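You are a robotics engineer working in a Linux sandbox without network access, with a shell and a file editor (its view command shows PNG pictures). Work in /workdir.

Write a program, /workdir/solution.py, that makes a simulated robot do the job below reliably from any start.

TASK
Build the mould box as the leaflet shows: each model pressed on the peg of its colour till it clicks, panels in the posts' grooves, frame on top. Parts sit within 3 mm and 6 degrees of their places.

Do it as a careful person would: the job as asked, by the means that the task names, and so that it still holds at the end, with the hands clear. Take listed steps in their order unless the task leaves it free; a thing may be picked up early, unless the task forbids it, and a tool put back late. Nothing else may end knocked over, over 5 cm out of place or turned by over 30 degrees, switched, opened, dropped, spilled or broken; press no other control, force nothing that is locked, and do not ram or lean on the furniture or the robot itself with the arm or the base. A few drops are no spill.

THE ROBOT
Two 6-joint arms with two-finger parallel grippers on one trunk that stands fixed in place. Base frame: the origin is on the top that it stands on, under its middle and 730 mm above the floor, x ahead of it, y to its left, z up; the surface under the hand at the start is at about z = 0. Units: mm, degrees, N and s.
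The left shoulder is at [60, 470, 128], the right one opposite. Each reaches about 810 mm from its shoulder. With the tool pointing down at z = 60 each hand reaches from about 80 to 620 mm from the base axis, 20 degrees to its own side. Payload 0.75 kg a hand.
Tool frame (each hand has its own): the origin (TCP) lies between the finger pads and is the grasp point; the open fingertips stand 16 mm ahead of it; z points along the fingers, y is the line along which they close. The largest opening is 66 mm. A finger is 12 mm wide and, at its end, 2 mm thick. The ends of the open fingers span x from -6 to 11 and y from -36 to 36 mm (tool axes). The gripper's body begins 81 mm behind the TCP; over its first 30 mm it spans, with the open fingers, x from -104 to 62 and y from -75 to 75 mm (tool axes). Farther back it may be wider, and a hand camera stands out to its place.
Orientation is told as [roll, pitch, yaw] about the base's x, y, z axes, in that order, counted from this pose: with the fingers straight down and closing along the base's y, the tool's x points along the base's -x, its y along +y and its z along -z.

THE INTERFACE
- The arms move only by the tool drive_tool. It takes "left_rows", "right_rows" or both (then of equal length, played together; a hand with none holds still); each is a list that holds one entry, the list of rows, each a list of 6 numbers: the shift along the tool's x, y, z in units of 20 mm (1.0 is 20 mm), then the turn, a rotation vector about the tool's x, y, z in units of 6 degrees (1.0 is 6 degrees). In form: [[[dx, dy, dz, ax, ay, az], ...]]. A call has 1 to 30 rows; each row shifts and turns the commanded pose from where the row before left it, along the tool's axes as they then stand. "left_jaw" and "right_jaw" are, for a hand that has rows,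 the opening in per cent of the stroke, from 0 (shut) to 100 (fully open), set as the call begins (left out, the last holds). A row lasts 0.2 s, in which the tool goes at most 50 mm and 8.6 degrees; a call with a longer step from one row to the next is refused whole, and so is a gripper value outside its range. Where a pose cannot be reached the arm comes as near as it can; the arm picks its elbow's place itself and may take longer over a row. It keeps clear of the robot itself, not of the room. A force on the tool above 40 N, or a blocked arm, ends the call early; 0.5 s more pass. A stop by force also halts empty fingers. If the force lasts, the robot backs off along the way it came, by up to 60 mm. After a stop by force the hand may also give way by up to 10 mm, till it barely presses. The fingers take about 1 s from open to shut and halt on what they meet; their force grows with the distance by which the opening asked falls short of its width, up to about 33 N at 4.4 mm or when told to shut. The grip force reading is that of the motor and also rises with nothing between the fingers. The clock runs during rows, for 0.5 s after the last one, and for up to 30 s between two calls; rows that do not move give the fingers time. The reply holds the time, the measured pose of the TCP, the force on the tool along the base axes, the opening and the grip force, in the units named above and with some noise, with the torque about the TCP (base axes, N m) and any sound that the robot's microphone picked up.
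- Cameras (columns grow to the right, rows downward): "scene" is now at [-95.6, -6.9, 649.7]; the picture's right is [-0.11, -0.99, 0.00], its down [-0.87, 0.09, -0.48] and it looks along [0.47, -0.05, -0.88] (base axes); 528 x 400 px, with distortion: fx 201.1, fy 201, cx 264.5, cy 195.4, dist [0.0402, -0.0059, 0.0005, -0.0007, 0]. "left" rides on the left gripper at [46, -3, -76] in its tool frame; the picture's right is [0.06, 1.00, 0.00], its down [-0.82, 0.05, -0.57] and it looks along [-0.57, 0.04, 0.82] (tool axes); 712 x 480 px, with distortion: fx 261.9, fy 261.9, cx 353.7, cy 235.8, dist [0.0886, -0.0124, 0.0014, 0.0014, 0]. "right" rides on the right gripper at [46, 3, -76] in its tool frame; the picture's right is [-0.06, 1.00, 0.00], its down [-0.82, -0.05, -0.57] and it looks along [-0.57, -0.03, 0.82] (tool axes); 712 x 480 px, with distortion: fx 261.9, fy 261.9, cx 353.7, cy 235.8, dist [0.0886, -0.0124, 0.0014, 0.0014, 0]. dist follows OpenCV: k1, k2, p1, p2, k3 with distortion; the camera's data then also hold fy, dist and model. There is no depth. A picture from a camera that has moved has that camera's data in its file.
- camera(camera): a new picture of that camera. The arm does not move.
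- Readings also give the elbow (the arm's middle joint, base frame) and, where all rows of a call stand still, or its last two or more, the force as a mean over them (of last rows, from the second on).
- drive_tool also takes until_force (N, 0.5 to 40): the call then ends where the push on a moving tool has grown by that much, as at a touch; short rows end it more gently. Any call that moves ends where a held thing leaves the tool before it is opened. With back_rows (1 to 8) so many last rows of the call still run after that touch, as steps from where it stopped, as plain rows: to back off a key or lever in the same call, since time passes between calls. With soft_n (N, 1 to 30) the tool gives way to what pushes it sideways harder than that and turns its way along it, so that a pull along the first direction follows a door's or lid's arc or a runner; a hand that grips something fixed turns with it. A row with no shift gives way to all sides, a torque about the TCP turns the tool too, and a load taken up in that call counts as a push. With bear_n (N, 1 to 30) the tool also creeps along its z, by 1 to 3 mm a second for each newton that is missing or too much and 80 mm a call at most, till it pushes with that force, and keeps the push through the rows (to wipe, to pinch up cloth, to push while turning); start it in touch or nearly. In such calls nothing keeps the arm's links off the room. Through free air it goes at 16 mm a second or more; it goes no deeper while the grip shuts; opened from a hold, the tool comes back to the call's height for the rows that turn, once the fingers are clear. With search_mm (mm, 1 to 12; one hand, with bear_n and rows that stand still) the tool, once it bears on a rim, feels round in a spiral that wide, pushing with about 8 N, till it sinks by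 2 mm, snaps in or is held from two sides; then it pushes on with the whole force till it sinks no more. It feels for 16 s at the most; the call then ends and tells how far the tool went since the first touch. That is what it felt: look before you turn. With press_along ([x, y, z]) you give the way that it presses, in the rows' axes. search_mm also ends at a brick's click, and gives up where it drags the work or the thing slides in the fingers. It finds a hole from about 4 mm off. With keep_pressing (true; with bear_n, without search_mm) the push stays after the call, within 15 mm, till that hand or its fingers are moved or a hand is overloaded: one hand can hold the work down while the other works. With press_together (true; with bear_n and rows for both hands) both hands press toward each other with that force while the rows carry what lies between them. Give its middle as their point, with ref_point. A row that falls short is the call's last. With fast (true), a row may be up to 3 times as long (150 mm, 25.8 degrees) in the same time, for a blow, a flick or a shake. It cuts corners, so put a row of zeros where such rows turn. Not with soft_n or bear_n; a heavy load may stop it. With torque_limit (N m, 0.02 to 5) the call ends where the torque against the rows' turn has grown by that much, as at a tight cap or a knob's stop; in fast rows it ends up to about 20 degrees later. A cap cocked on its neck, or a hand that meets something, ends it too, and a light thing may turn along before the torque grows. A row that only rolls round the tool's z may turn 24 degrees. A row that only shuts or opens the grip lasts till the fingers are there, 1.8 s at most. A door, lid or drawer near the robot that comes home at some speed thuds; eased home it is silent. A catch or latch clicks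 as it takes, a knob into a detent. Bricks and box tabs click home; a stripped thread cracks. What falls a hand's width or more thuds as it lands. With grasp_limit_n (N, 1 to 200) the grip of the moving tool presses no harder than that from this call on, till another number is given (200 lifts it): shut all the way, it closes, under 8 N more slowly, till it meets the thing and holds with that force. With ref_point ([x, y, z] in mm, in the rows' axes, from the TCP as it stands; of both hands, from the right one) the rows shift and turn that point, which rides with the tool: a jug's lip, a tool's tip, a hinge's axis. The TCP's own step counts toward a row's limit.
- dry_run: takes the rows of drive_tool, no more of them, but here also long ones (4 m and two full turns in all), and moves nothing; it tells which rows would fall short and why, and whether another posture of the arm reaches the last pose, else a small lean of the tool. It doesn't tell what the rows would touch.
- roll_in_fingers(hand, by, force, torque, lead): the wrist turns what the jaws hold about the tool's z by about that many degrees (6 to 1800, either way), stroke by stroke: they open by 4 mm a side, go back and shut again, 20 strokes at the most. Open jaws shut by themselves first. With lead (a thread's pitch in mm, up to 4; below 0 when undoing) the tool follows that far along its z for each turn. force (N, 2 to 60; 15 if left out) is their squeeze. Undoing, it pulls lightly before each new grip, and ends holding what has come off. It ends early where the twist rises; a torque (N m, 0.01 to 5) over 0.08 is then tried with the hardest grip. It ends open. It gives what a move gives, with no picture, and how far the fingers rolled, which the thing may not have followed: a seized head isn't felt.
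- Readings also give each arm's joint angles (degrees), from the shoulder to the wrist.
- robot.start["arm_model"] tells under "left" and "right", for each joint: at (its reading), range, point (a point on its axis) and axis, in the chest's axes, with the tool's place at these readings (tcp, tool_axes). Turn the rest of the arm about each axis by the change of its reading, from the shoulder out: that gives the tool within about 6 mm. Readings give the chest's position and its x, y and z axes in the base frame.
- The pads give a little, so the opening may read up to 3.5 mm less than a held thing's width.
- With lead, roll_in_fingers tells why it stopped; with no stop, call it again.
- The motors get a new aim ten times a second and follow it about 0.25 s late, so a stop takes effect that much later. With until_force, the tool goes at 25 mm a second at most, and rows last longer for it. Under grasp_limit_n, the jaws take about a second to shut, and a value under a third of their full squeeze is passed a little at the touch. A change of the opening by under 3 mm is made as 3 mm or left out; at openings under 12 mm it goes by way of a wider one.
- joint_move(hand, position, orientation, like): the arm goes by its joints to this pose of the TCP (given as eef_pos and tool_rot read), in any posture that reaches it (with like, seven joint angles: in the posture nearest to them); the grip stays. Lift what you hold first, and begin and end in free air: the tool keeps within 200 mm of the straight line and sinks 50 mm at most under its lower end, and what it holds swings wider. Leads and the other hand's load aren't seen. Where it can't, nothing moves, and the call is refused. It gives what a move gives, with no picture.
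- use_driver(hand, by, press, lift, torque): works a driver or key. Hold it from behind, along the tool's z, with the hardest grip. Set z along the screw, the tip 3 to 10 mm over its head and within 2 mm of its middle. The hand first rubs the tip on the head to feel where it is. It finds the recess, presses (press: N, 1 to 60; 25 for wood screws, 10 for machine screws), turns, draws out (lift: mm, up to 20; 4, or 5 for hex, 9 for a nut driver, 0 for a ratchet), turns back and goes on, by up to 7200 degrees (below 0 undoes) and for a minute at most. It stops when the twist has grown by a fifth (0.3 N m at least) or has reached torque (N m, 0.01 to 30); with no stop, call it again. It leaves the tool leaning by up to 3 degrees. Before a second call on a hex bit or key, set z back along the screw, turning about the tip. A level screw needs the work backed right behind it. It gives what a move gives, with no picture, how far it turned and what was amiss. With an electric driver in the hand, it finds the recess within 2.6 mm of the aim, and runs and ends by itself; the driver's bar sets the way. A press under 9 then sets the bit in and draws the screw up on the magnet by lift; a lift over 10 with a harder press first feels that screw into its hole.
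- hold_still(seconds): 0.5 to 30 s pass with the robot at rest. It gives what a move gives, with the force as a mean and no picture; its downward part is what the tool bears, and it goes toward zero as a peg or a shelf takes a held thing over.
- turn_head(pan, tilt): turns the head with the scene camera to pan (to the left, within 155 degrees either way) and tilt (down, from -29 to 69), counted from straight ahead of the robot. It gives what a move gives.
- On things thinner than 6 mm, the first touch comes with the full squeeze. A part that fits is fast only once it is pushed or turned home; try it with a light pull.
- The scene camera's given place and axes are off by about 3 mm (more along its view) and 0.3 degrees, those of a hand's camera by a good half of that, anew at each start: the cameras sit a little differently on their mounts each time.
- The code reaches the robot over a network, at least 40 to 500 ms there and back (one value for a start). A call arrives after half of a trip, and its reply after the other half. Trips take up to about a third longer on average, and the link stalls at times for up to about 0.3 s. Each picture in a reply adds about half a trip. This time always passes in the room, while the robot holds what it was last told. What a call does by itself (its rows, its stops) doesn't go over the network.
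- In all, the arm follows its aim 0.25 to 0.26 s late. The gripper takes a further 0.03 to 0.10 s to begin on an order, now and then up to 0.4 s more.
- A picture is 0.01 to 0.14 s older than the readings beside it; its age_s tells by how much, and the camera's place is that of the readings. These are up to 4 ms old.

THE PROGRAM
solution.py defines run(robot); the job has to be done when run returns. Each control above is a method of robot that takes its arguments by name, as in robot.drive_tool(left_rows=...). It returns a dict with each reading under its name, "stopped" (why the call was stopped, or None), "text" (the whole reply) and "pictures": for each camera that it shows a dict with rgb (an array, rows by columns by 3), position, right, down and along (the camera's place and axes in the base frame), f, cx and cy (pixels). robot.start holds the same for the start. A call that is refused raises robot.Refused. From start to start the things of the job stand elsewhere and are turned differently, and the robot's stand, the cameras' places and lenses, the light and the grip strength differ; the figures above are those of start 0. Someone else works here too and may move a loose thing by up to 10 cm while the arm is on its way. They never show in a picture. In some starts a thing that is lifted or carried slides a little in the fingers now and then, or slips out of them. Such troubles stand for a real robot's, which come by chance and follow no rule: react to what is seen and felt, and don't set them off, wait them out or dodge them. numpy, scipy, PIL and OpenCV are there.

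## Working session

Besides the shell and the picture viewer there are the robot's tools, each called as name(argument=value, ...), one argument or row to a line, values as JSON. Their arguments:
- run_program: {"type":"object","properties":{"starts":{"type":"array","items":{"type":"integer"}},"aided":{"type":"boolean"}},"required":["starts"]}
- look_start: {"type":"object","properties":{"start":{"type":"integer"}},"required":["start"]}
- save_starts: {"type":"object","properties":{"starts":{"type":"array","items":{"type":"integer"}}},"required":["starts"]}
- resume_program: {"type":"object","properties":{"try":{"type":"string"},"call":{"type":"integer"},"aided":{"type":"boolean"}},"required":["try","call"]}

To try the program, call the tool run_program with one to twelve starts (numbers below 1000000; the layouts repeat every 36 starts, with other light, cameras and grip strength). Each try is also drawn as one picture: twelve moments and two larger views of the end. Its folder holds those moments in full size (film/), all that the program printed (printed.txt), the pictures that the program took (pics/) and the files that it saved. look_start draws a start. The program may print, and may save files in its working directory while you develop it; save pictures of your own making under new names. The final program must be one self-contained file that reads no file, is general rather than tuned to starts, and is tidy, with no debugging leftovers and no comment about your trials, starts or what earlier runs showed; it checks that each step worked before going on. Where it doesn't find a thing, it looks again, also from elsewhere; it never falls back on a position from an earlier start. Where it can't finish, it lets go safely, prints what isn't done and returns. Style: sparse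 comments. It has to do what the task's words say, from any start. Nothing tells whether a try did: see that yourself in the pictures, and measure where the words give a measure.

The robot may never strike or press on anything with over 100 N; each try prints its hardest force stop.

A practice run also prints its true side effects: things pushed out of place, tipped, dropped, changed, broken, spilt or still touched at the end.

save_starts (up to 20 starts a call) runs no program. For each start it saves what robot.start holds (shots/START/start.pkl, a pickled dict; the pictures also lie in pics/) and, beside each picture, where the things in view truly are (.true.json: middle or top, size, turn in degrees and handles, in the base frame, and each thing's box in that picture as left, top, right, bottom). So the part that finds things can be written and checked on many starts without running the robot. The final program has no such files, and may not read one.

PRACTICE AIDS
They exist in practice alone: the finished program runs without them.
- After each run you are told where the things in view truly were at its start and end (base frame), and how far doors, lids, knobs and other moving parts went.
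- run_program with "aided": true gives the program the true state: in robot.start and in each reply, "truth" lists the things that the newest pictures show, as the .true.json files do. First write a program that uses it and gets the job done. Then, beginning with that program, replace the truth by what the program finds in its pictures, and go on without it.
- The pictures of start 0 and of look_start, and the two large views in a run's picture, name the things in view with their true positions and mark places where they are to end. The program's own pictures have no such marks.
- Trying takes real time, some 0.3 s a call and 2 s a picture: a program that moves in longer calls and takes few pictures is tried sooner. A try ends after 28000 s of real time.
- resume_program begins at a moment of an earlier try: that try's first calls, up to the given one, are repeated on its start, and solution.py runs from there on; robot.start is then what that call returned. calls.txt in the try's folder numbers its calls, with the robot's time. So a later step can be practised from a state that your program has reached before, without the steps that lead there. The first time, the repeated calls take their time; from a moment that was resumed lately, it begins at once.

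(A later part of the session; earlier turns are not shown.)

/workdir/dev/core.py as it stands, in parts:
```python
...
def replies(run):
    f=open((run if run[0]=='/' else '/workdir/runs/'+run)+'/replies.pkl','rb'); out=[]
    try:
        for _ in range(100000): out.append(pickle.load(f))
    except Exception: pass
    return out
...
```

run_program(
  starts=[53,55,56,58,63,69,70,71,73,76,79,86],
  aided=true,
)

```text
start 53: the program ran to its end; ended at 1148 s after 445 calls; force stops 0; side effects: none; picture: runs/028_start53/film.png
truly, at the start (base frame, mm): mould base middle [318.0, -77.0, 12.0], turned -76.0 degrees; corner post middle [291.0, 128.0, 36.0], turned -118.0 degrees; corner post middle [213.0, 70.0, 36.0], turned -35.0 degrees; corner post middle [427.0, 96.0, 36.0], turned -61.0 degrees; corner post middle [142.0, 246.0, 36.0], turned -109.0 degrees; short side panel middle [312.0, 225.0, 34.0], turned -71.0 degrees; short side panel middle [346.0, 237.0, 34.0], turned -71.0 degrees; long side panel middle [380.0, 248.0, 34.0], turned -71.0 degrees; long side panel middle [414.0, 260.0, 34.0], turned -71.0 degrees; tie frame middle [277.0, -357.0, 6.0], turned -128.0 degrees; model buoy middle [17.0, -335.0, 13.0], turned 8.0 degrees; model cask middle [156.0, -124.0, 11.0], turned 127.0 degrees; model capstan middle [147.0, -51.0, 12.0], turned -176.0 degrees; slotted block middle [363.0, 243.0, 11.0], turned -71.0 degrees; mould box leaflet middle [567.0, -41.0, 133.0], turned -90.0 degrees; silicone tub middle [600.0, -320.0, 65.0], turned -90.0 degrees
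truly, at the end (base frame, mm): mould base middle [317.0, -75.0, 12.0], turned -77.0 degrees; corner post middle [349.0, 4.0, 42.0], turned 13.0 degrees; corner post middle [382.0, -133.0, 42.0], turned -77.0 degrees; corner post middle [284.0, -155.0, 42.0], turned -167.0 degrees; corner post middle [252.0, -18.0, 42.0], turned 103.0 degrees; short side panel middle [333.0, -144.0, 42.0], turned 13.0 degrees; long side panel middle [366.0, -64.0, 42.0], turned -76.0 degrees; long side panel middle [268.0, -87.0, 42.0], turned 103.0 degrees; tie frame middle [317.0, -76.0, 74.0], turned -77.0 degrees; model buoy middle [308.0, -38.0, 36.0], turned -74.0 degrees; model cask middle [317.0, -75.0, 34.0], turned -77.0 degrees; model capstan middle [325.0, -112.0, 34.0], turned -30.0 degrees; lamp mast middle [285.0, 540.0, 27.0], turned -90.0 degrees; anchor windlass middle [365.0, 535.0, 12.0], turned -104.0 degrees; wheelhouse roof middle [195.0, 525.0, 9.0], turned -100.0 degrees; tug funnel middle [340.0, 610.0, 20.0], turned -90.0 degrees
the post doesn't lie as it did
The mould box is built.
calls 445 sim 1148.4 real 1477 cpu 147

start 55: the program ran to its end; ended at 1100 s after 448 calls; force stops 0; side effects: none; picture: runs/028_start55/film.png
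truly, at the start (base frame, mm): mould base middle [375.0, -16.0, 12.0], turned -137.0 degrees; corner post middle [258.0, 356.0, 36.0], turned 61.0 degrees; corner post middle [117.0, 191.0, 36.0], turned 148.0 degrees; corner post middle [483.0, 225.0, 36.0], turned 25.0 degrees; corner post middle [106.0, 306.0, 36.0], turned -118.0 degrees; short side panel middle [275.0, 194.0, 34.0], turned -83.0 degrees; short side panel middle [310.0, 198.0, 34.0], turned -83.0 degrees; long side panel middle [346.0, 202.0, 34.0], turned -83.0 degrees; long side panel middle [382.0, 206.0, 34.0], turned -83.0 degrees; tie frame middle [403.0, -309.0, 6.0], turned 84.0 degrees; model buoy middle [208.0, -63.0, 13.0], turned -8.0 degrees; model cask middle [113.0, -52.0, 11.0], turned 48.0 degrees; model capstan middle [117.0, -256.0, 12.0], turned 15.0 degrees; slotted block middle [328.0, 200.0, 11.0], turned -83.0 degrees; mould box leaflet middle [620.0, -29.0, 133.0], turned -91.0 degrees; silicone tub middle [650.0, -320.0, 65.0], turned -90.0 degrees
truly, at the end (base frame, mm): mould base middle [375.0, -16.0, 12.0], turned -137.0 degrees; corner post middle [392.0, 68.0, 42.0], turned 43.0 degrees; corner post middle [357.0, -101.0, 42.0], turned -137.0 degrees; corner post middle [460.0, -5.0, 42.0], turned -47.0 degrees; corner post middle [289.0, -27.0, 42.0], turned 133.0 degrees; short side panel middle [323.0, -64.0, 42.0], turned -47.0 degrees; short side panel middle [426.0, 32.0, 42.0], turned 133.0 degrees; long side panel middle [409.0, -53.0, 42.0], turned -137.0 degrees; long side panel middle [341.0, 21.0, 42.0], turned -137.0 degrees; tie frame middle [374.0, -16.0, 74.0], turned -137.0 degrees; model buoy middle [402.0, 9.0, 36.0], turned 86.0 degrees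; model cask middle [375.0, -16.0, 34.0], turned -72.0 degrees; model capstan middle [347.0, -42.0, 34.0], turned 180.0 degrees; lamp mast middle [335.0, 540.0, 27.0], turned -90.0 degrees; wheelhouse roof middle [245.0, 525.0, 9.0], turned -100.0 degrees; tug funnel middle [320.0, 615.0, 20.0], turned -90.0 degrees
the buoy sits badly in the fingers
The mould box is built.
calls 448 sim 1099.5 real 1435 cpu 125

start 56: the program ran to its end; ended at 1063 s after 405 calls; force stops 0; side effects: none; picture: runs/028_start56/film.png
truly, at the start (base frame, mm): mould base middle [373.0, -88.0, 12.0], turned 67.0 degrees; corner post middle [260.0, 83.0, 36.0], turned -69.0 degrees; corner post middle [207.0, -58.0, 36.0], turned -112.0 degrees; corner post middle [196.0, 119.0, 36.0], turned -165.0 degrees; corner post middle [308.0, 111.0, 36.0], turned 12.0 degrees; short side panel middle [298.0, 191.0, 34.0], turned -89.0 degrees; short side panel middle [334.0, 192.0, 34.0], turned -89.0 degrees; long side panel middle [370.0, 193.0, 34.0], turned -89.0 degrees; long side panel middle [406.0, 193.0, 34.0], turned -89.0 degrees; tie frame middle [362.0, -370.0, 6.0], turned 48.0 degrees; model buoy middle [213.0, -431.0, 13.0], turned -67.0 degrees; model cask middle [123.0, -76.0, 11.0], turned -145.0 degrees; model capstan middle [143.0, -200.0, 12.0], turned -53.0 degrees; slotted block middle [352.0, 192.0, 11.0], turned -89.0 degrees; mould box leaflet middle [601.0, -63.0, 133.0], turned -92.0 degrees
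truly, at the end (base frame, mm): mould base middle [372.0, -89.0, 12.0], turned 68.0 degrees; corner post middle [299.0, -135.0, 42.0], turned 158.0 degrees; corner post middle [445.0, -43.0, 42.0], turned -22.0 degrees; corner post middle [353.0, -5.0, 42.0], turned 67.0 degrees; corner post middle [392.0, -173.0, 42.0], turned -113.0 degrees; short side panel middle [345.0, -154.0, 42.0], turned -22.0 degrees; short side panel middle [399.0, -24.0, 42.0], turned 158.0 degrees; long side panel middle [419.0, -108.0, 42.0], turned -112.0 degrees; long side panel middle [326.0, -70.0, 42.0], turned 67.0 degrees; tie frame middle [372.0, -90.0, 74.0], turned -112.0 degrees; model buoy middle [358.0, -124.0, 36.0], turned -93.0 degrees; model cask middle [372.0, -89.0, 34.0], turned 143.0 degrees; model capstan middle [387.0, -54.0, 34.0], turned -101.0 degrees; lamp mast middle [335.0, 490.0, 27.0], turned -90.0 degrees; tug funnel middle [320.0, 565.0, 20.0], turned -90.0 degrees; wheelhouse roof middle [245.0, 475.0, 9.0], turned -100.0 degrees
The mould box is built.
calls 405 sim 1063.4 real 1344 cpu 131

start 58: the program ran to its end; ended at 1151 s after 366 calls; force stops 0; side effects: none; picture: runs/028_start58/film.png
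truly, at the start (base frame, mm): mould base middle [358.0, -28.0, 12.0], turned -56.0 degrees; corner post middle [75.0, 70.0, 36.0], turned 170.0 degrees; corner post middle [459.0, 192.0, 36.0], turned 75.0 degrees; corner post middle [156.0, 17.0, 36.0], turned 7.0 degrees; corner post middle [177.0, 371.0, 36.0], turned -170.0 degrees; short side panel middle [256.0, 230.0, 34.0], turned -104.0 degrees; short side panel middle [291.0, 221.0, 34.0], turned -104.0 degrees; long side panel middle [326.0, 212.0, 34.0], turned -104.0 degrees; long side panel middle [360.0, 203.0, 34.0], turned -104.0 degrees; tie frame middle [244.0, -296.0, 6.0], turned -84.0 degrees; model buoy middle [426.0, -465.0, 13.0], turned -109.0 degrees; model cask middle [357.0, -437.0, 11.0], turned 92.0 degrees; model capstan middle [81.0, -20.0, 12.0], turned 110.0 degrees; slotted block middle [308.0, 217.0, 11.0], turned -104.0 degrees; mould box leaflet middle [593.0, -85.0, 133.0], turned -89.0 degrees; silicone tub middle [650.0, -370.0, 65.0], turned -90.0 degrees
truly, at the end (base frame, mm): mould base middle [358.0, -28.0, 12.0], turned -56.0 degrees; corner post middle [75.0, 70.0, 36.0], turned 170.0 degrees; corner post middle [459.0, 192.0, 36.0], turned 75.0 degrees; corner post middle [156.0, 17.0, 36.0], turned 7.0 degrees; corner post middle [177.0, 371.0, 36.0], turned -170.0 degrees; short side panel middle [256.0, 230.0, 34.0], turned -104.0 degrees; short side panel middle [291.0, 221.0, 34.0], turned -104.0 degrees; long side panel middle [326.0, 212.0, 34.0], turned -104.0 degrees; long side panel middle [360.0, 203.0, 34.0], turned -104.0 degrees; tie frame middle [244.0, -296.0, 6.0], turned -84.0 degrees; model buoy middle [336.0, 3.0, 36.0], turned -81.0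 degrees; model cask middle [358.0, -28.0, 34.0], turned 160.0 degrees; model capstan middle [84.0, -16.0, 12.0], turned 41.0 degrees; lamp mast middle [335.0, 490.0, 27.0], turned -90.0 degrees; wheelhouse roof middle [245.0, 475.0, 9.0], turned -100.0 degrees; tug funnel middle [320.0, 565.0, 20.0], turned -90.0 degrees
the cask won't go into its place
the fingers missed the capstan
the fingers missed the capstan
the fingers missed the capstan
the fingers missed the capstan
the fingers missed the capstan
the fingers missed the capstan
the fingers missed the capstan
the fingers missed the capstan
the fingers missed the capstan
the fingers missed the capstan
the fingers missed the capstan
stopped early
calls 366 sim 1150.8 real 1585 cpu 457

start 63: the program ran to its end; ended at 982 s after 374 calls; force stops 0; side effects: none; picture: runs/028_start63/film.png
truly, at the start (base frame, mm): mould base middle [311.0, -5.0, 12.0], turned 134.0 degrees; corner post middle [140.0, -137.0, 36.0], turned -137.0 degrees; corner post middle [103.0, 18.0, 36.0], turned 62.0 degrees; corner post middle [158.0, 106.0, 36.0], turned -44.0 degrees; corner post middle [269.0, 402.0, 36.0], turned -172.0 degrees; short side panel middle [332.0, 259.0, 34.0], turned -95.0 degrees; short side panel middle [368.0, 256.0, 34.0], turned -95.0 degrees; long side panel middle [404.0, 252.0, 34.0], turned -95.0 degrees; long side panel middle [440.0, 249.0, 34.0], turned -95.0 degrees; tie frame middle [324.0, -240.0, 6.0], turned 150.0 degrees; model buoy middle [67.0, -293.0, 13.0], turned 38.0 degrees; model cask middle [140.0, -225.0, 11.0], turned -85.0 degrees; model capstan middle [224.0, -380.0, 12.0], turned 7.0 degrees; slotted block middle [386.0, 254.0, 11.0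], turned -95.0 degrees; mould box leaflet middle [567.0, -26.0, 133.0], turned -89.0 degrees; silicone tub middle [600.0, -320.0, 65.0], turned -90.0 degrees
truly, at the end (base frame, mm): mould base middle [311.0, -5.0, 12.0], turned 134.0 degrees; corner post middle [226.0, 10.0, 42.0], turned 134.0 degrees; corner post middle [324.0, -90.0, 42.0], turned -135.0 degrees; corner post middle [396.0, -19.0, 42.0], turned -45.0 degrees; corner post middle [297.0, 80.0, 42.0], turned 44.0 degrees; short side panel middle [261.0, 45.0, 42.0], turned -135.0 degrees; short side panel middle [359.0, -55.0, 42.0], turned -135.0 degrees; long side panel middle [347.0, 31.0, 42.0], turned -45.0 degrees; long side panel middle [275.0, -40.0, 42.0], turned 134.0 degrees; tie frame middle [311.0, -5.0, 74.0], turned -45.0 degrees; model buoy middle [338.0, -32.0, 36.0], turned -21.0 degrees; model cask middle [311.0, -5.0, 34.0], turned -150.0 degrees; model capstan middle [285.0, 22.0, 34.0], turned 165.0 degrees; lamp mast middle [285.0, 540.0, 27.0], turned -90.0 degrees; anchor windlass middle [365.0, 535.0, 12.0], turned -104.0 degrees; wheelhouse roof middle [195.0, 525.0, 9.0], turned -100.0 degrees
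the buoy doesn't lie as it did
The mould box is built.
calls 374 sim 982.1 real 1231 cpu 113

start 69: the program ran to its end; ended at 129 s after 45 calls; force stops 0; side effects: none; picture: runs/028_start69/film.png
truly, at the start (base frame, mm): mould base middle [275.0, -52.0, 12.0], turned -178.0 degrees; corner post middle [354.0, 89.0, 36.0], turned -158.0 degrees; corner post middle [410.0, -112.0, 36.0], turned -164.0 degrees; corner post middle [171.0, 126.0, 36.0], turned 169.0 degrees; corner post middle [62.0, 240.0, 36.0], turned 80.0 degrees; short side panel middle [208.0, 269.0, 34.0], turned -107.0 degrees; short side panel middle [242.0, 258.0, 34.0], turned -107.0 degrees; long side panel middle [277.0, 248.0, 34.0], turned -107.0 degrees; long side panel middle [311.0, 238.0, 34.0], turned -107.0 degrees; tie frame middle [352.0, -233.0, 6.0], turned -90.0 degrees; model buoy middle [120.0, -276.0, 13.0], turned -34.0 degrees; model cask middle [113.0, -158.0, 11.0], turned -174.0 degrees; model capstan middle [305.0, -414.0, 12.0], turned -170.0 degrees; mould box leaflet middle [560.0, -39.0, 133.0], turned -93.0 degrees; slotted block middle [260.0, 253.0, 11.0], turned -107.0 degrees; silicone tub middle [600.0, -320.0, 65.0], turned -90.0 degrees
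truly, at the end (base frame, mm): mould base middle [275.0, -52.0, 12.0], turned -178.0 degrees; corner post middle [354.0, 89.0, 36.0], turned -158.0 degrees; corner post middle [410.0, -112.0, 36.0], turned -164.0 degrees; corner post middle [171.0, 126.0, 36.0], turned 169.0 degrees; corner post middle [62.0, 240.0, 36.0], turned 80.0 degrees; short side panel middle [208.0, 269.0, 34.0], turned -107.0 degrees; short side panel middle [242.0, 258.0, 34.0], turned -107.0 degrees; long side panel middle [277.0, 248.0, 34.0], turned -107.0 degrees; long side panel middle [311.0, 238.0, 34.0], turned -107.0 degrees; tie frame middle [352.0, -233.0, 6.0], turned -90.0 degrees; model buoy middle [120.0, -276.0, 13.0], turned -34.0 degrees; model cask middle [113.0, -158.0, 11.0], turned -174.0 degrees; model capstan middle [305.0, -414.0, 12.0], turned -170.0 degrees; slotted block middle [260.0, 253.0, 11.0], turned -107.0 degrees; mould box leaflet middle [560.0, -39.0, 133.0], turned -93.0 degrees; silicone tub middle [600.0, -420.0, 65.0], turned -90.0 degrees
the left arm can't get there
the left arm can't get there
the left arm can't get there
the left arm can't get there
the left arm can't get there
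the left arm can't get there
the left arm can't get there
the left arm can't get there
Not done: cask, buoy, capstan, post, long panel, short panel, frame
calls 45 sim 128.8 real 176 cpu 24

start 70: the program ran to its end; ended at 1364 s after 470 calls; force stops 0; side effects: none; picture: runs/028_start70/film.png
truly, at the start (base frame, mm): mould base middle [344.0, -109.0, 12.0], turned -178.0 degrees; corner post middle [284.0, 94.0, 36.0], turned 141.0 degrees; corner post middle [167.0, -55.0, 36.0], turned -107.0 degrees; corner post middle [126.0, 60.0, 36.0], turned 174.0 degrees; corner post middle [317.0, 48.0, 36.0], turned -1.0 degrees; short side panel middle [198.0, 191.0, 34.0], turned -84.0 degrees; short side panel middle [233.0, 195.0, 34.0], turned -84.0 degrees; long side panel middle [269.0, 199.0, 34.0], turned -84.0 degrees; long side panel middle [305.0, 203.0, 34.0], turned -84.0 degrees; tie frame middle [274.0, -301.0, 6.0], turned -160.0 degrees; model buoy middle [52.0, -234.0, 13.0], turned 67.0 degrees; model cask middle [249.0, -461.0, 11.0], turned -13.0 degrees; model capstan middle [217.0, 17.0, 12.0], turned 1.0 degrees; slotted block middle [251.0, 197.0, 11.0], turned -84.0 degrees; mould box leaflet middle [561.0, -77.0, 133.0], turned -92.0 degrees; model paint pot middle [612.0, 306.0, 24.0], turned -78.0 degrees
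truly, at the end (base frame, mm): mould base middle [344.0, -109.0, 12.0], turned -178.0 degrees; corner post middle [272.0, -62.0, 42.0], turned 92.0 degrees; corner post middle [415.0, -157.0, 42.0], turned -88.0 degrees; corner post middle [275.0, -162.0, 42.0], turned -178.0 degrees; corner post middle [412.0, -57.0, 42.0], turned 2.0 degrees; short side panel middle [414.0, -106.0, 42.0], turned -88.0 degrees; short side panel middle [274.0, -112.0, 42.0], turned -88.0 degrees; long side panel middle [345.0, -159.0, 42.0], turned -178.0 degrees; long side panel middle [341.0, -59.0, 42.0], turned -178.0 degrees; tie frame middle [343.0, -110.0, 74.0], turned -178.0 degrees; model buoy middle [382.0, -108.0, 36.0], turned -57.0 degrees; model cask middle [344.0, -109.0, 34.0], turned -154.0 degrees; model capstan middle [306.0, -110.0, 34.0], turned 163.0 degrees; lamp mast middle [285.0, 490.0, 27.0], turned -90.0 degrees; tug funnel middle [270.0, 565.0, 20.0], turned -90.0 degrees; tug funnel middle [340.0, 560.0, 20.0], turned -90.0 degrees
the buoy sits badly in the fingers
the post doesn't lie as it did
the post doesn't lie as it did
the post doesn't lie as it did
the post doesn't lie as it did
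the post doesn't lie as it did
the post doesn't lie as it did
The mould box is built.
calls 470 sim 1363.8 real 1658 cpu 180

start 71: the program ran to its end; ended at 1164 s after 416 calls; force stops 0; side effects: none; picture: runs/028_start71/film.png
truly, at the start (base frame, mm): mould base middle [187.0, -86.0, 12.0], turned -66.0 degrees; corner post middle [134.0, 195.0, 36.0], turned -91.0 degrees; corner post middle [327.0, 285.0, 36.0], turned -140.0 degrees; corner post middle [420.0, 275.0, 36.0], turned 9.0 degrees; corner post middle [421.0, 59.0, 36.0], turned 167.0 degrees; short side panel middle [337.0, 179.0, 34.0], turned -92.0 degrees; short side panel middle [373.0, 178.0, 34.0], turned -92.0 degrees; long side panel middle [409.0, 177.0, 34.0], turned -92.0 degrees; long side panel middle [445.0, 176.0, 34.0], turned -92.0 degrees; tie frame middle [373.0, -337.0, 6.0], turned -67.0 degrees; model buoy middle [180.0, -413.0, 13.0], turned -70.0 degrees; model cask middle [218.0, -326.0, 11.0], turned -53.0 degrees; model capstan middle [345.0, 0.0, 12.0], turned -26.0 degrees; slotted block middle [391.0, 178.0, 11.0], turned -92.0 degrees; mould box leaflet middle [594.0, 14.0, 133.0], turned -86.0 degrees; model paint pot middle [662.0, 306.0, 24.0], turned -78.0 degrees
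truly, at the end (base frame, mm): mould base middle [187.0, -87.0, 12.0], turned -65.0 degrees; corner post middle [262.0, -129.0, 42.0], turned -65.0 degrees; corner post middle [112.0, -44.0, 42.0], turned 115.0 degrees; corner post middle [203.0, -2.0, 42.0], turned 25.0 degrees; corner post middle [170.0, -171.0, 42.0], turned -155.0 degrees; short side panel middle [158.0, -23.0, 42.0], turned -155.0 degrees; short side panel middle [216.0, -150.0, 42.0], turned 25.0 degrees; long side panel middle [232.0, -65.0, 42.0], turned 115.0 degrees; long side panel middle [141.0, -107.0, 42.0], turned -66.0 degrees; tie frame middle [186.0, -87.0, 74.0], turned -65.0 degrees; model buoy middle [171.0, -52.0, 36.0], turned 101.0 degrees; model cask middle [187.0, -87.0, 34.0], turned -66.0 degrees; model capstan middle [203.0, -121.0, 34.0], turned 96.0 degrees; lamp mast middle [335.0, 490.0, 27.0], turned -90.0 degrees; wheelhouse roof middle [245.0, 475.0, 9.0], turned -100.0 degrees; tug funnel middle [320.0, 565.0, 20.0], turned -90.0 degrees
The mould box is built.
calls 416 sim 1163.3 real 1468 cpu 129

start 73: the program ran to its end; ended at 1031 s after 394 calls; force stops 0; side effects: none; picture: runs/028_start73/film.png
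truly, at the start (base frame, mm): mould base middle [334.0, -52.0, 12.0], turned -141.0 degrees; corner post middle [122.0, -23.0, 36.0], turned 98.0 degrees; corner post middle [280.0, 340.0, 36.0], turned -9.0 degrees; corner post middle [256.0, 284.0, 36.0], turned 139.0 degrees; corner post middle [65.0, 132.0, 36.0], turned 153.0 degrees; short side panel middle [350.0, 207.0, 34.0], turned -111.0 degrees; short side panel middle [383.0, 194.0, 34.0], turned -111.0 degrees; long side panel middle [417.0, 181.0, 34.0], turned -111.0 degrees; long side panel middle [450.0, 168.0, 34.0], turned -111.0 degrees; tie frame middle [402.0, -263.0, 6.0], turned -3.0 degrees; model buoy middle [121.0, -225.0, 13.0], turned -64.0 degrees; model cask middle [315.0, -434.0, 11.0], turned -6.0 degrees; model capstan middle [428.0, -371.0, 12.0], turned 53.0 degrees; slotted block middle [400.0, 188.0, 11.0], turned -111.0 degrees; mould box leaflet middle [614.0, 15.0, 133.0], turned -92.0 degrees; silicone tub middle [650.0, -370.0, 65.0], turned -90.0 degrees
truly, at the end (base frame, mm): mould base middle [333.0, -47.0, 12.0], turned -139.0 degrees; corner post middle [313.0, -131.0, 42.0], turned -139.0 degrees; corner post middle [354.0, 37.0, 42.0], turned 41.0 degrees; corner post middle [247.0, -55.0, 42.0], turned 131.0 degrees; corner post middle [419.0, -39.0, 42.0], turned -49.0 degrees; short side panel middle [386.0, -1.0, 42.0], turned -49.0 degrees; short side panel middle [280.0, -93.0, 42.0], turned 131.0 degrees; long side panel middle [301.0, -9.0, 42.0], turned 40.0 degrees; long side panel middle [367.0, -84.0, 42.0], turned 41.0 degrees; tie frame middle [334.0, -46.0, 74.0], turned -139.0 degrees; model buoy middle [362.0, -22.0, 36.0], turned -139.0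 degrees; model cask middle [333.0, -47.0, 34.0], turned 148.0 degrees; model capstan middle [305.0, -72.0, 34.0], turned -170.0 degrees; lamp mast middle [335.0, 490.0, 27.0], turned -90.0 degrees; tug funnel middle [320.0, 565.0, 20.0], turned -90.0 degrees; wheelhouse roof middle [245.0, 475.0, 9.0], turned -100.0 degrees
The mould box is built.
calls 394 sim 1031.3 real 1282 cpu 119

start 76: the program ran to its end; ended at 1164 s after 426 calls; force stops 0; side effects: none; picture: runs/028_start76/film.png
truly, at the start (base frame, mm): mould base middle [207.0, -86.0, 12.0], turned -174.0 degrees; corner post middle [286.0, 376.0, 36.0], turned -52.0 degrees; corner post middle [245.0, 303.0, 36.0], turned 85.0 degrees; corner post middle [323.0, 27.0, 36.0], turned 92.0 degrees; corner post middle [105.0, 275.0, 36.0], turned 177.0 degrees; short side panel middle [246.0, 221.0, 34.0], turned -83.0 degrees; short side panel middle [281.0, 225.0, 34.0], turned -83.0 degrees; long side panel middle [317.0, 230.0, 34.0], turned -83.0 degrees; long side panel middle [353.0, 235.0, 34.0], turned -83.0 degrees; tie frame middle [374.0, -352.0, 6.0], turned -95.0 degrees; model buoy middle [15.0, -132.0, 13.0], turned -2.0 degrees; model cask middle [296.0, -212.0, 11.0], turned 85.0 degrees; model capstan middle [355.0, 96.0, 12.0], turned 158.0 degrees; silicone tub middle [600.0, -320.0, 65.0], turned -90.0 degrees; silicone tub middle [600.0, -420.0, 65.0], turned -90.0 degrees; mould box leaflet middle [531.0, -1.0, 133.0], turned -87.0 degrees
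truly, at the end (base frame, mm): mould base middle [206.0, -85.0, 12.0], turned -174.0 degrees; corner post middle [131.0, -43.0, 42.0], turned 96.0 degrees; corner post middle [271.0, -29.0, 42.0], turned 6.0 degrees; corner post middle [281.0, -128.0, 42.0], turned -84.0 degrees; corner post middle [142.0, -143.0, 42.0], turned -174.0 degrees; short side panel middle [136.0, -94.0, 42.0], turned -84.0 degrees; short side panel middle [276.0, -79.0, 42.0], turned 96.0 degrees; long side panel middle [211.0, -136.0, 42.0], turned -174.0 degrees; long side panel middle [201.0, -36.0, 42.0], turned -174.0 degrees; tie frame middle [206.0, -86.0, 74.0], turned -174.0 degrees; model buoy middle [244.0, -81.0, 36.0], turned -23.0 degrees; model cask middle [206.0, -85.0, 34.0], turned -173.0 degrees; model capstan middle [169.0, -90.0, 34.0], turned -148.0 degrees; lamp mast middle [285.0, 540.0, 27.0], turned -90.0 degrees; anchor windlass middle [365.0, 535.0, 12.0], turned -104.0 degrees; wheelhouse roof middle [195.0, 525.0, 9.0], turned -100.0 degrees
The mould box is built.
calls 426 sim 1164.0 real 1438 cpu 118

start 79: the program ran to its end; ended at 1621 s after 576 calls; force stops 0; side effects: mould wall is still touched; picture: runs/028_start79/film.png
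truly, at the start (base frame, mm): mould base middle [350.0, -122.0, 12.0], turned -16.0 degrees; corner post middle [410.0, 342.0, 36.0], turned -65.0 degrees; corner post middle [551.0, 263.0, 36.0], turned -79.0 degrees; corner post middle [214.0, 214.0, 36.0], turned 117.0 degrees; corner post middle [376.0, 79.0, 36.0], turned 87.0 degrees; short side panel middle [302.0, 233.0, 34.0], turned -108.0 degrees; short side panel middle [337.0, 222.0, 34.0], turned -108.0 degrees; long side panel middle [371.0, 211.0, 34.0], turned -108.0 degrees; long side panel middle [405.0, 199.0, 34.0], turned -108.0 degrees; tie frame middle [353.0, -400.0, 6.0], turned 100.0 degrees; model buoy middle [241.0, -277.0, 13.0], turned 178.0 degrees; model cask middle [164.0, -213.0, 11.0], turned -36.0 degrees; model capstan middle [147.0, -16.0, 12.0], turned 43.0 degrees; slotted block middle [354.0, 216.0, 11.0], turned -108.0 degrees; mould box leaflet middle [599.0, -95.0, 133.0], turned -91.0 degrees; silicone tub middle [650.0, -370.0, 65.0], turned -90.0 degrees
truly, at the end (base frame, mm): mould base middle [350.0, -121.0, 12.0], turned -17.0 degrees; corner post middle [297.0, -53.0, 42.0], turned 73.0 degrees; corner post middle [268.0, -148.0, 42.0], turned 163.0 degrees; corner post middle [402.0, -189.0, 42.0], turned -107.0 degrees; corner post middle [431.0, -93.0, 42.0], turned 73.0 degrees; short side panel middle [302.0, 234.0, 34.0], turned -109.0 degrees; short side panel middle [336.0, 223.0, 34.0], turned -109.0 degrees; long side panel middle [373.0, -81.0, 104.0], turned 164.0 degrees; long side panel middle [404.0, 200.0, 34.0], turned -109.0 degrees; tie frame middle [353.0, -400.0, 6.0], turned 100.0 degrees; model buoy middle [313.0, -110.0, 36.0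], turned 118.0 degrees; model cask middle [350.0, -121.0, 34.0], turned 119.0 degrees; model capstan middle [386.0, -132.0, 34.0], turned -93.0 degrees; mould box leaflet middle [599.0, -95.0, 133.0], turned -91.0 degrees; slotted block middle [353.0, 217.0, 11.0], turned -109.0 degrees; silicone tub middle [650.0, -470.0, 65.0], turned -90.0 degrees
the post doesn't lie as it did
the long panel won't go into its place
the long panel won't go into its place
the long panel won't go into its place
the long panel won't go into its place
the left arm can't get there
no way to bring the long panel to its place
no way to bring the long panel to its place
no way to bring the long panel to its place
no way to bring the long panel to its place
no way to bring the long panel to its place
no way to bring the long panel to its place
stopped early
calls 576 sim 1621.2 real 2215 cpu 159

start 86: the program ran to its end; ended at 1104 s after 361 calls; force stops 0; side effects: mould wall is still touched; picture: runs/028_start86/film.png
truly, at the start (base frame, mm): mould base middle [361.0, -26.0, 12.0], turned 90.0 degrees; corner post middle [219.0, 42.0, 36.0], turned 77.0 degrees; corner post middle [153.0, 263.0, 36.0], turned -140.0 degrees; corner post middle [453.0, 139.0, 36.0], turned -115.0 degrees; corner post middle [343.0, 350.0, 36.0], turned -130.0 degrees; short side panel middle [295.0, 199.0, 34.0], turned -91.0 degrees; short side panel middle [331.0, 198.0, 34.0], turned -91.0 degrees; long side panel middle [367.0, 198.0, 34.0], turned -91.0 degrees; long side panel middle [403.0, 197.0, 34.0], turned -91.0 degrees; tie frame middle [332.0, -281.0, 6.0], turned -172.0 degrees; model buoy middle [235.0, -166.0, 13.0], turned 22.0 degrees; model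 cask middle [125.0, -14.0, 11.0], turned 60.0 degrees; model capstan middle [99.0, -252.0, 12.0], turned -99.0 degrees; slotted block middle [349.0, 198.0, 11.0], turned -91.0 degrees; mould box leaflet middle [605.0, -90.0, 133.0], turned -90.0 degrees; silicone tub middle [650.0, -370.0, 65.0], turned -90.0 degrees
truly, at the end (base frame, mm): mould base middle [360.0, -26.0, 12.0], turned 90.0 degrees; corner post middle [410.0, -96.0, 42.0], turned -90.0 degrees; corner post middle [411.0, 48.0, 43.0], turned 0.0 degrees; corner post middle [310.0, -96.0, 42.0], turned -180.0 degrees; corner post middle [310.0, 44.0, 42.0], turned 90.0 degrees; short side panel middle [295.0, 199.0, 34.0], turned -91.0 degrees; short side panel middle [331.0, 198.0, 34.0], turned -91.0 degrees; long side panel middle [310.0, -26.0, 42.0], turned 90.0 degrees; long side panel middle [410.0, -17.0, 93.0], turned -91.0 degrees; tie frame middle [332.0, -281.0, 6.0], turned -172.0 degrees; model buoy middle [360.0, -64.0, 36.0], turned -44.0 degrees; model cask middle [360.0, -26.0, 34.0], turned -174.0 degrees; model capstan middle [360.0, 12.0, 34.0], turned -90.0 degrees; mould box leaflet middle [605.0, -90.0, 133.0], turned -90.0 degrees; slotted block middle [349.0, 198.0, 11.0], turned -91.0 degrees; silicone tub middle [650.0, -470.0, 65.0], turned -90.0 degrees
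the cask sits badly in the fingers
the left arm can't get there
no way to bring the long panel to its place
no way to bring the long panel to its place
no way to bring the long panel to its place
no way to bring the long panel to its place
no way to bring the long panel to its place
no way to bring the long panel to its place
no way to bring the long panel to its place
no way to bring the long panel to its place
no way to bring the long panel to its place
no way to bring the long panel to its place
stopped early
calls 361 sim 1104.2 real 1393 cpu 147
```

```bash
cd /workdir && cat dev/lg.sh && W=210 dev/lg.sh 028_start69 | head -40; grep -n "short\| \. l" runs/028_start69/log.txt | head -12 | cut -c1-260
```

```text
#!/bin/bash
# lg.sh RUN [from [to]] : brief log
awk -v a=${2:-42} -v b=${3:-99999} '$1>=a && $1<=b' /workdir/runs/$1/log.txt | grep -v '   \. ' | grep -v 'fit [0-9]* base' | grep -v ' spots ' | sed -e 's/  */ /g' -e 's/\[ /[/g' -e 's/ False//' | cut -c1-${W:-130}
 43 126.5 !! TROUBLE Unreachable the left arm can't get there
 45 128.8 !! TROUBLE Unreachable the left arm can't get there
2:   3    5.2    . short [ 0.49 -0.23  0.41 -0.31  0.24  0.5 ] way [-1 -1  1  1 -1 -1] cart [-2.69  1.01 -1.19 -0.3   0.42 -0.  ]
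3:   4   10.2    . l 21 [300.2 470.2 222. ] F [-0.6 -0.6  0.4] w 65.90 
4:   4   10.2    . short [-0.03  0.45  0.02  0.08  0.26  0.09] way [-1 -1  1  0 -1 -1] cart [-0.24 -0.15 -2.01 -0.08  0.73  0.12]
14:   6   11.5 spots short panel [[0.14, [340. 294.]], [0.03, [268. 178.]]]
15:   6   11.5 world leaflet[539. -43. 137.]-3:-1 base[279. -56.   8.]-179:6 slotted block[280. 240.  11.]69:-1 short panel[330. 220.  34.]69:96 short panel[297. 233.  34.]69:60 long panel[263. 246.  34.]69:14 long panel[229. 259.  34.]69:49 frame[ 358. -239. 
17:   7   22.7    . short [ 0.05  0.19  0.22  0.01 -0.45  0.12] way [ 1  1  1 -1 -1  1] cart [ 0.07  1.04 -2.72  0.04 -0.01 -0.08]
22:  10   34.2    . short [ 0.33 -0.27  0.05 -0.09  0.07  0.32] way [-1  1  1  1 -1 -1] cart [-2.21  0.57  1.56  0.08 -0.06  0.06]
27:  13   45.4    . short [ 0.13 -0.4   0.22 -0.12  0.14  0.14] way [-1  1  1  1 -1 -1] cart [-1.65 -0.54  0.95 -0.04 -0.06  0.06]
31:  15   53.0    . short [-0.24  0.33 -0.31  0.17 -0.04 -0.11] way [ 1  1  1  1 -1  1] cart [ 1.86  0.01 -1.21  0.17  0.11 -0.14]
35:  17   58.7    . short [-0.25  0.27 -0.33  0.09  0.07  0.03] way [ 1  1  1 -1 -1  1] cart [ 1.72  0.17 -0.2   0.05  0.06 -0.32]
40:  20   71.1    . short [ 0.01  0.37 -0.28 -0.67  0.07  0.85] way [ 1  1  1 -1 -1  1] cart [ 0.64  1.9  -0.06  0.24 -0.04 -0.13]
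45:  23   83.8    . short [-0.04 -0.51  0.25  0.18 -0.24 -0.02] way [-1 -1  1 -1 -1 -1] cart [-0.11  0.36  3.3   0.52 -0.09 -0.02]
```

```bash
cd /workdir && W=200 dev/lg.sh 028_start58 | awk '/== capstan/{f=1} f' | head -42
```

```text
 239 553.5 == capstan
 242 560.6 fit 60 capstan 0.73 412 [87.47 -36.3 13.18]
 242 560.6 plan capstan 9.95 1 None [222.53 -27.47 12.88] lean 17.13 17.00 None
 242 560.6 plan capstan 8.59 1 None [222.53 -27.47 12.88] lean 17.13 17.00 None
 244 595.8 fit 61 capstan 0.72 621 [87.34 -36.67 13.89]
 250 605.4 gripped 22.10 16 [-0.37 0.31 0.27 0.77 0.7 -0.01]
 252 608.8 !! TROUBLE Trouble the fingers missed the capstan
 252 608.8 == capstan
 255 615.5 fit 62 capstan 0.70 415 [88.26 -36.3 13.16]
 255 615.5 plan capstan 9.65 1 None [197.47 -27.47 12.88] lean 17.16 17.00 None
 255 615.5 plan capstan 8.77 1 None [197.47 -27.47 12.88] lean 17.16 17.00 None
 257 650.4 fit 63 capstan 0.74 615 [87.7 -36.28 13.81]
 263 659.9 gripped 22.30 16 [-0.12 -0.17 -1.25 -0.32 -0.04 0.17]
 265 663.1 !! TROUBLE Trouble the fingers missed the capstan
 265 663.1 == capstan
 268 669.5 fit 64 capstan 0.75 415 [87.03 -36.46 13.14]
 268 669.5 plan capstan 9.89 1 None [222.53 -27.47 12.88] lean 17.17 17.00 None
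 268 669.5 plan capstan 8.58 1 None [222.53 -27.47 12.88] lean 17.17 17.00 None
 270 704.4 fit 65 capstan 0.72 623 [86.99 -36.29 13.9 ]
 273 709.5 gripped 22.30 16 [-0.01 0.49 -0.18 0.06 0.22 -0.17]
 275 712.8 !! TROUBLE Trouble the fingers missed the capstan
 275 712.8 == capstan
 278 719.2 fit 66 capstan 0.71 409 [88.62 -36.26 13.09]
 278 719.2 plan capstan 9.48 1 None [197.47 -27.47 12.88] lean 17.15 17.00 None
 278 719.2 plan capstan 8.65 1 None [197.47 -67.47 12.88] lean 17.15 17.00 None
 281 758.0 fit 67 capstan 0.84 561 [88.26 -35.68 13.46]
 285 764.8 gripped 22.10 16 [0.41 -0.17 -0.57 0.01 -0.04 -0.01]
 287 768.1 !! TROUBLE Trouble the fingers missed the capstan
 287 768.1 == capstan
 290 773.9 fit 68 capstan 0.81 457 [88.39 -35.32 13.06]
 290 773.9 plan capstan 9.50 1 None [222.53 -27.47 12.88] lean 17.24 17.00 None
 290 773.9 plan capstan 8.57 1 None [222.53 -27.47 12.88] lean 17.24 17.00 None
 293 813.3 fit 69 capstan 0.74 619 [88.72 -35.68 13.71]
 298 821.4 gripped 22.30 16 [0.47 -0.12 0.2 0.61 0.64 -0.13]
 300 824.7 !! TROUBLE Trouble the fingers missed the capstan
 300 824.7 == capstan
 303 831.1 fit 70 capstan 0.76 405 [92.26 -33.72 13.32]
 303 831.1 plan capstan 8.90 1 None [197.47 -27.47 12.88] lean 17.19 17.00 None
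 303 831.1 plan capstan 8.69 1 None [197.47 -67.47 12.88] lean 17.19 17.00 None
 306 870.1 fit 71 capstan 0.84 566 [92.2 -33.68 13.51]
 309 875.2 gripped 22.30 16 [-0.36 -0.85 -0.37 -0.04 -0.12 0.11]
 311 878.5 !! TROUBLE Trouble the fingers missed the capstan
```

```bash
cd /workdir && cat dev/fits.py | head -30; python3 dev/fits.py 028_start58 60 61 67 71 z=60 h=280 nc=4; cd dev; python3 - <<'EOF'
from core import *
R=replies('028_start58')
last=None
for c,r in enumerate(R):
    if c and r[0]=='camera':
        for t in r[2].get('truth') or []:
            if 'capstan' in t['name'] and (t['centre'],t['yaw'],t['tilt'])!=last: last=(t['centre'],t['yaw'],t['tilt']); print(c,t)
EOF
```

```text
# fits.py RUN n1 n2 ... [z=zoom] [h=halfsize]: overlays of numbered fits
from core import *
a=[x for x in sys.argv[2:] if '=' not in x]; o=dict(z='2',h='0',nc='3',raw='0'); o.update(x.split('=') for x in sys.argv[2:] if '=' in x)
run=sys.argv[1] if sys.argv[1][0]=='/' else '/workdir/runs/'+sys.argv[1]; z=float(o['z']); ims=[]
for grp in a:
    im=None
    for k,n in enumerate(grp.split('+')):
        call,cam,name,share,uv=pickle.load(open(f'{run}/fit{int(n):03d}.pkl','rb'))
        if im is None:
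            rgb=cv2.imread(picfile(run,call))[...,::-1]; im=canvas(rgb,z,215/np.percentile(rgb,98)); c=(uv.min(0)+uv.max(0))/2 if len(uv) else (356,240); title=f'{n} {name} {share:.2f}'
        if o['raw']=='0': dots(im,uv,z,[(0,255,0),(255,0,255)][k%2],.9)
    if float(o['h']): im=crop(im,c,float(o['h']),z)
    cv2.putText(im,title,(4,16),0,.55,(0,255,255),1,cv2.LINE_AA); ims.append(im)
sheet(ims,min(int(o['nc']),len(ims)))
6 {'name': 'model capstan', 'centre': [81.0, -20.0, 12.0], 'size': [24.0, 24.0, 36.0], 'yaw': 110.0, 'tilt': 93, 'foot_top_z': [-1.0, 25.0]}
255 {'name': 'model capstan', 'centre': [81.0, -20.0, 12.0], 'size': [24.0, 24.0, 36.0], 'yaw': 97.0, 'tilt': 93, 'foot_top_z': [-1.0, 25.0]}
268 {'name': 'model capstan', 'centre': [80.0, -20.0, 12.0], 'size': [24.0, 24.0, 36.0], 'yaw': 154.0, 'tilt': 93, 'foot_top_z': [-2.0, 25.0]}
278 {'name': 'model capstan', 'centre': [81.0, -19.0, 12.0], 'size': [24.0, 24.0, 36.0], 'yaw': 117.0, 'tilt': 93, 'foot_top_z': [-1.0, 25.0]}
290 {'name': 'model capstan', 'centre': [81.0, -19.0, 12.0], 'size': [24.0, 24.0, 36.0], 'yaw': 104.0, 'tilt': 93, 'foot_top_z': [-1.0, 25.0]}
303 {'name': 'model capstan', 'centre': [85.0, -17.0, 12.0], 'size': [24.0, 24.0, 36.0], 'yaw': 31.0, 'tilt': 93, 'foot_top_z': [-4.0, 28.0]}
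314 {'name': 'model capstan', 'centre': [83.0, -18.0, 12.0], 'size': [24.0, 24.0, 36.0], 'yaw': 40.0, 'tilt': 93, 'foot_top_z': [-3.0, 26.0]}
326 {'name': 'model capstan', 'centre': [83.0, -17.0, 12.0], 'size': [24.0, 24.0, 36.0], 'yaw': 40.0, 'tilt': 93, 'foot_top_z': [-3.0, 26.0]}
348 {'name': 'model capstan', 'centre': [84.0, -17.0, 12.0], 'size': [24.0, 24.0, 36.0], 'yaw': 41.0, 'tilt': 93, 'foot_top_z': [-3.0, 26.0]}
359 {'name': 'model capstan', 'centre': [83.0, -16.0, 12.0], 'size': [24.0, 24.0, 36.0], 'yaw': 41.0, 'tilt': 93, 'foot_top_z': [-3.0, 26.0]}Traceback (most recent call last):
  File "/workdir/dev/fits.py", line 12, in <module>
    if float(o['h']): im=crop(im,c,float(o['h']),z)
                         ~~~~^^^^^^^^^^^^^^^^^^^^^^
  File "/workdir/dev/core.py", line 17, in crop
    p=cv2.copyMakeBorder(im,2*h,2*h,2*h,2*h,0); x=np.clip(x,-h,im.shape[1]+h-1); y=np.clip(y,-h,im.shape[0]+h-1)
cv2.error: OpenCV(4.12.0) /io/opencv/modules/core/src/alloc.cpp:73: error: (-4:Insufficient memory) Failed to allocate 31656960000 bytes in function 'OutOfMemoryError'
```

View /workdir/view/a.png

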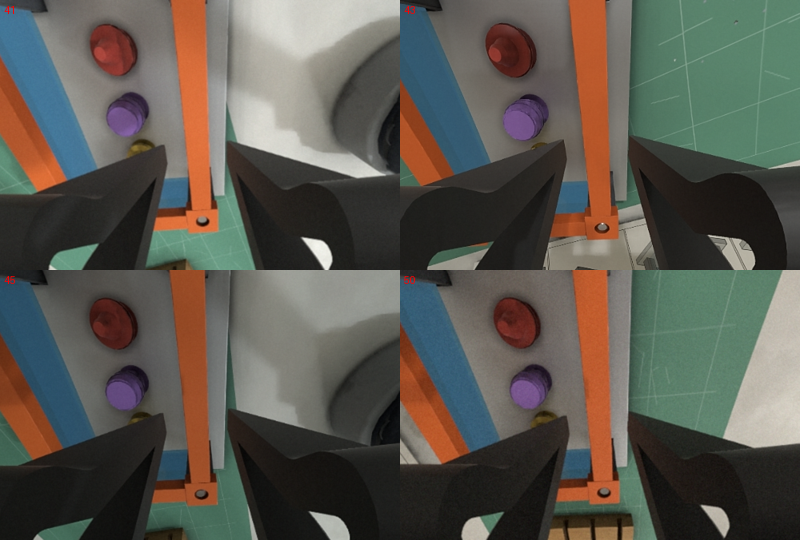

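```bash
cd /workdir && python3 dev/fits.py 028_start58 60 61 67 71 z=2 h=70 nc=4; awk '$1<=45' runs/028_start69/log.txt | tail -22 | cut -c1-420
```

```text
  26   95.9    . short [-0.03  0.05 -0.19  0.02  0.01 -0.19] way [ 1  1  1  1 -1  1] cart [ 0.65 -0.55  0.66 -0.1  -0.07 -0.16]
  27   95.9 fit 12 slotted block 0.56 1871 [291.15 242.14  -1.24]
  27   95.9 calibration left slotted block [ -1.6   -0.33   0.11   0.61   0.22 154.57] [ 0.55  0.06  0.07  0.02  0.05 -0.23] [0.44] [[284.61 245.26  -0.01], [280.28 -56.03  15.42]]
  28  102.1    . l 14 [248.5 267.5 117.6] F [-0.3 -1.7 -0.7] w 65.90 
  28  102.1    . short [  -0.03   -0.48    0.37   -0.06   -0.22 -360.13] way [ 1  1  1 -1 -1  1] cart [-0.61  1.06  0.36 -0.18 -0.29 -0.13]
  29  102.1 fit 13 slotted block 0.27 2423 [249.28 243.92  -0.74]
  30  110.9    . l 60 [304.4 119.9 224.8] F [-4.4  6.8 -4.8] w 65.90  left hand out of reach, approached as far as the arm can: row 27 (row 27: joint 6 at its end (1 is at the shoulder); short by 10.0 mm and 8.0 degrees)
  31  111.9 !! TROUBLE Unreachable the left arm can't get there
  32  113.4    . l 35 [305.3 120.8 222.8] F [ 4.1 -4.7  2.7] w 65.90  left hand out of reach, approached as far as the arm can: row 1 (row 1: joint 6 at its end (1 is at the shoulder); short by 7.0 mm and 2.0 degrees)
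  33  114.3 !! TROUBLE Unreachable the left arm can't get there
  34  115.8    . l 35 [305.2 122.1 219.3] F [ 3.6 -5.1  2. ] w 65.90  left hand out of reach, approached as far as the arm can: row 1 (row 1: joint 6 at its end (1 is at the shoulder); short by 7.0 mm and 2.0 degrees)
  35  116.8 !! TROUBLE Unreachable the left arm can't get there
  36  118.3    . l 35 [306.1 122.8 217.5] F [ 2.5 -4.3  1.7] w 65.90  left hand out of reach, approached as far as the arm can: row 1 (row 1: joint 6 at its end (1 is at the shoulder); short by 8.0 mm and 2.0 degrees)
  37  119.3 !! TROUBLE Unreachable the left arm can't get there
  38  121.2    . l 40 [309.7 125.7 215.3] F [ 0.1 -1.   3.4] w 65.90  left hand out of reach, approached as far as the arm can: row 3 (row 3: joint 6 at its end (1 is at the shoulder); short by 2.0 mm and 3.0 degrees)
  39  122.1 !! TROUBLE Unreachable the left arm can't get there
  40  123.4    . l 18 [315.6 137.9 216. ] F [ 5.1 -8.4  2.1] w 65.90  left hand out of reach, approached as far as the arm can: row 2 (row 2: joint 6 at its end (1 is at the shoulder); short by 18.0 mm and 4.0 degrees)
  41  124.3 !! TROUBLE Unreachable the left arm can't get there
  42  125.6    . l 18 [323.7 151.9 216.1] F [ 5.1 -7.7  2.3] w 65.90  left hand out of reach, approached as far as the arm can: row 2 (row 2: joint 6 at its end (1 is at the shoulder); short by 16.0 mm and 4.0 degrees)
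  43  126.5 !! TROUBLE Unreachable the left arm can't get there
  44  127.8    . l 17 [330.4 164.1 217.5] F [ 5.7 -8.1  2.5] w 65.90  left hand out of reach, approached as far as the arm can: row 2 (row 2: joint 6 at its end (1 is at the shoulder); short by 20.0 mm and 5.0 degrees)
  45  128.8 !! TROUBLE Unreachable the left arm can't get there
```

View /workdir/view/a.png

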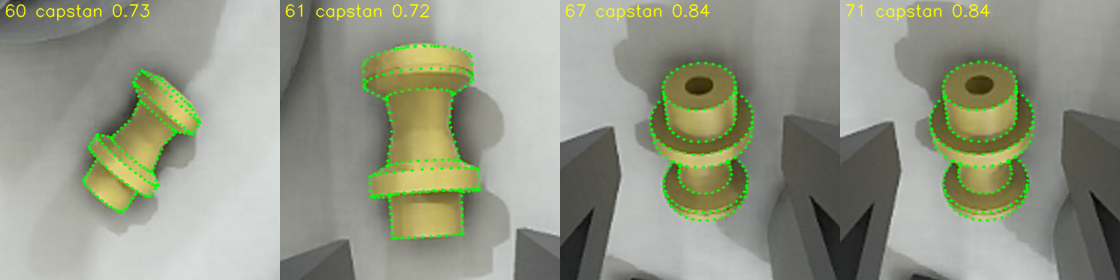

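```bash
cd /workdir && grep -E "fit [0-9]+ slotted" runs/028_start69/log.txt | cut -c1-150; python3 dev/fits.py 028_start69 12 13 z=0.8 nc=2; cp view/a.png view/b.png; python3 dev/fits.py 028_start69 3 z=4 h=45; python3 - <<'EOF'
from PIL import Image
a,b=Image.open('/workdir/view/a.png'),Image.open('/workdir/view/b.png')
o=Image.new('RGB',(a.width+b.width,max(a.height,b.height))); o.paste(a,(0,0)); o.paste(b,(a.width,0)); o.save('/workdir/view/a.png'); print(o.size)
EOF
W=170 dev/lg.sh 028_start86 | grep -B26 -m1 "can't get there"; grep "out of reach" runs/028_start86/log.txt runs/028_start79/log.txt | cut -c1-330
```

```text
   6   11.5 fit 3 slotted block 0.37 482 [279.73 239.7    0.01]
  27   95.9 fit 12 slotted block 0.56 1871 [291.15 242.14  -1.24]
  29  102.1 fit 13 slotted block 0.27 2423 [249.28 243.92  -0.74]
(1500, 384)
 328 987.1 fit 96 held long panel 0.85 610 [30.97 0.72 45.65] [-0.02 0.31 0.02] [-0.6 0.04 0.35] 
 329 991.4 entered 0 [4.74 2.4 11.26 -0.64 -0.68 -0. ] [-12.2 17.7 3.1]
 331 996.5 == long panel
 332 996.5 fit 97 held long panel 0.89 586 [31.06 -0.17 45.72] [0.09 -0.43 0.08] [1.07 0.01 -0.2 ] 
 332 996.5 handiest [0.36]
 332 996.5 handiest [0.64 2.17]
 336 1008.2 hover -63.50 [-0.46 0.09 -2.1 0.05 0.2 0.12]
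 338 1021.8 levelled [2.38 -3.38 45.47 0.17 -0.16 0.19] [-9. 11.8 -4.9]
 340 1033.4 centred [0.44 -0.7 35.31 -0.15 -0.06 0.07] [-4.2 5.8 -2. ]
 341 1033.4 fit 99 held long panel 0.89 585 [31.08 -0.13 45.72] [-0.03 0.03 0.02] [-0.03 0.11 0.01] 
 342 1038.1 entered 1 [6.15 3.07 7.73 -0.42 -0.43 0.32] [1.5 3.9 9. ]
 344 1043.2 == long panel
 345 1043.2 fit 100 held long panel 0.82 581 [30.85 -0.25 45.41] [-0.27 -0.04 -0.29] [0.2 0.09 -0. ] 
 345 1043.2 handiest [0.37]
 345 1043.2 handiest [0.63 1.94]
 347 1050.9 hover 63.50 [0.22 -0.46 -1.07 -0.02 -0.03 0.22]
 349 1063.6 levelled [3.2 5.58 54.54 -1.18 -0.76 0.31] [5.6 -5. 6.1]
 350 1070.6 centred [4.29 2.88 38.98 -0.47 -0.22 0.37] [2.9 -0.5 2.7]
 351 1070.6 fit 102 held long panel 0.85 681 [12.72 0.52 58.85] [-10.49 0.37 10.49] [-0.98 -18.14 -0.09] SLID
 351 1070.6 entered 2 [5.44 -19.55 36.69 -18.6 -1.24 0.78] [2.9 -0.5 2.7]
 353 1076.6 == long panel
 354 1076.6 fit 103 held long panel 0.80 681 [12.74 0.53 58.91] [0.03 0.01 0.07] [-0.02 -0.01 -0.07] 
 354 1076.6 handiest [2.64]
 354 1076.6 handiest [0.72 inf]
 358 1088.2 hover 63.50 [0.26 -1. -0.79 -0.32 -0.25 0.19]
 361 1104.2 levelled [-0.28 5.93 50.15 -0.68 -0.01 -0.31] [-9.9 12.2 -5.2]
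 361 1104.2 !! TROUBLE Unreachable the left arm can't get there
```

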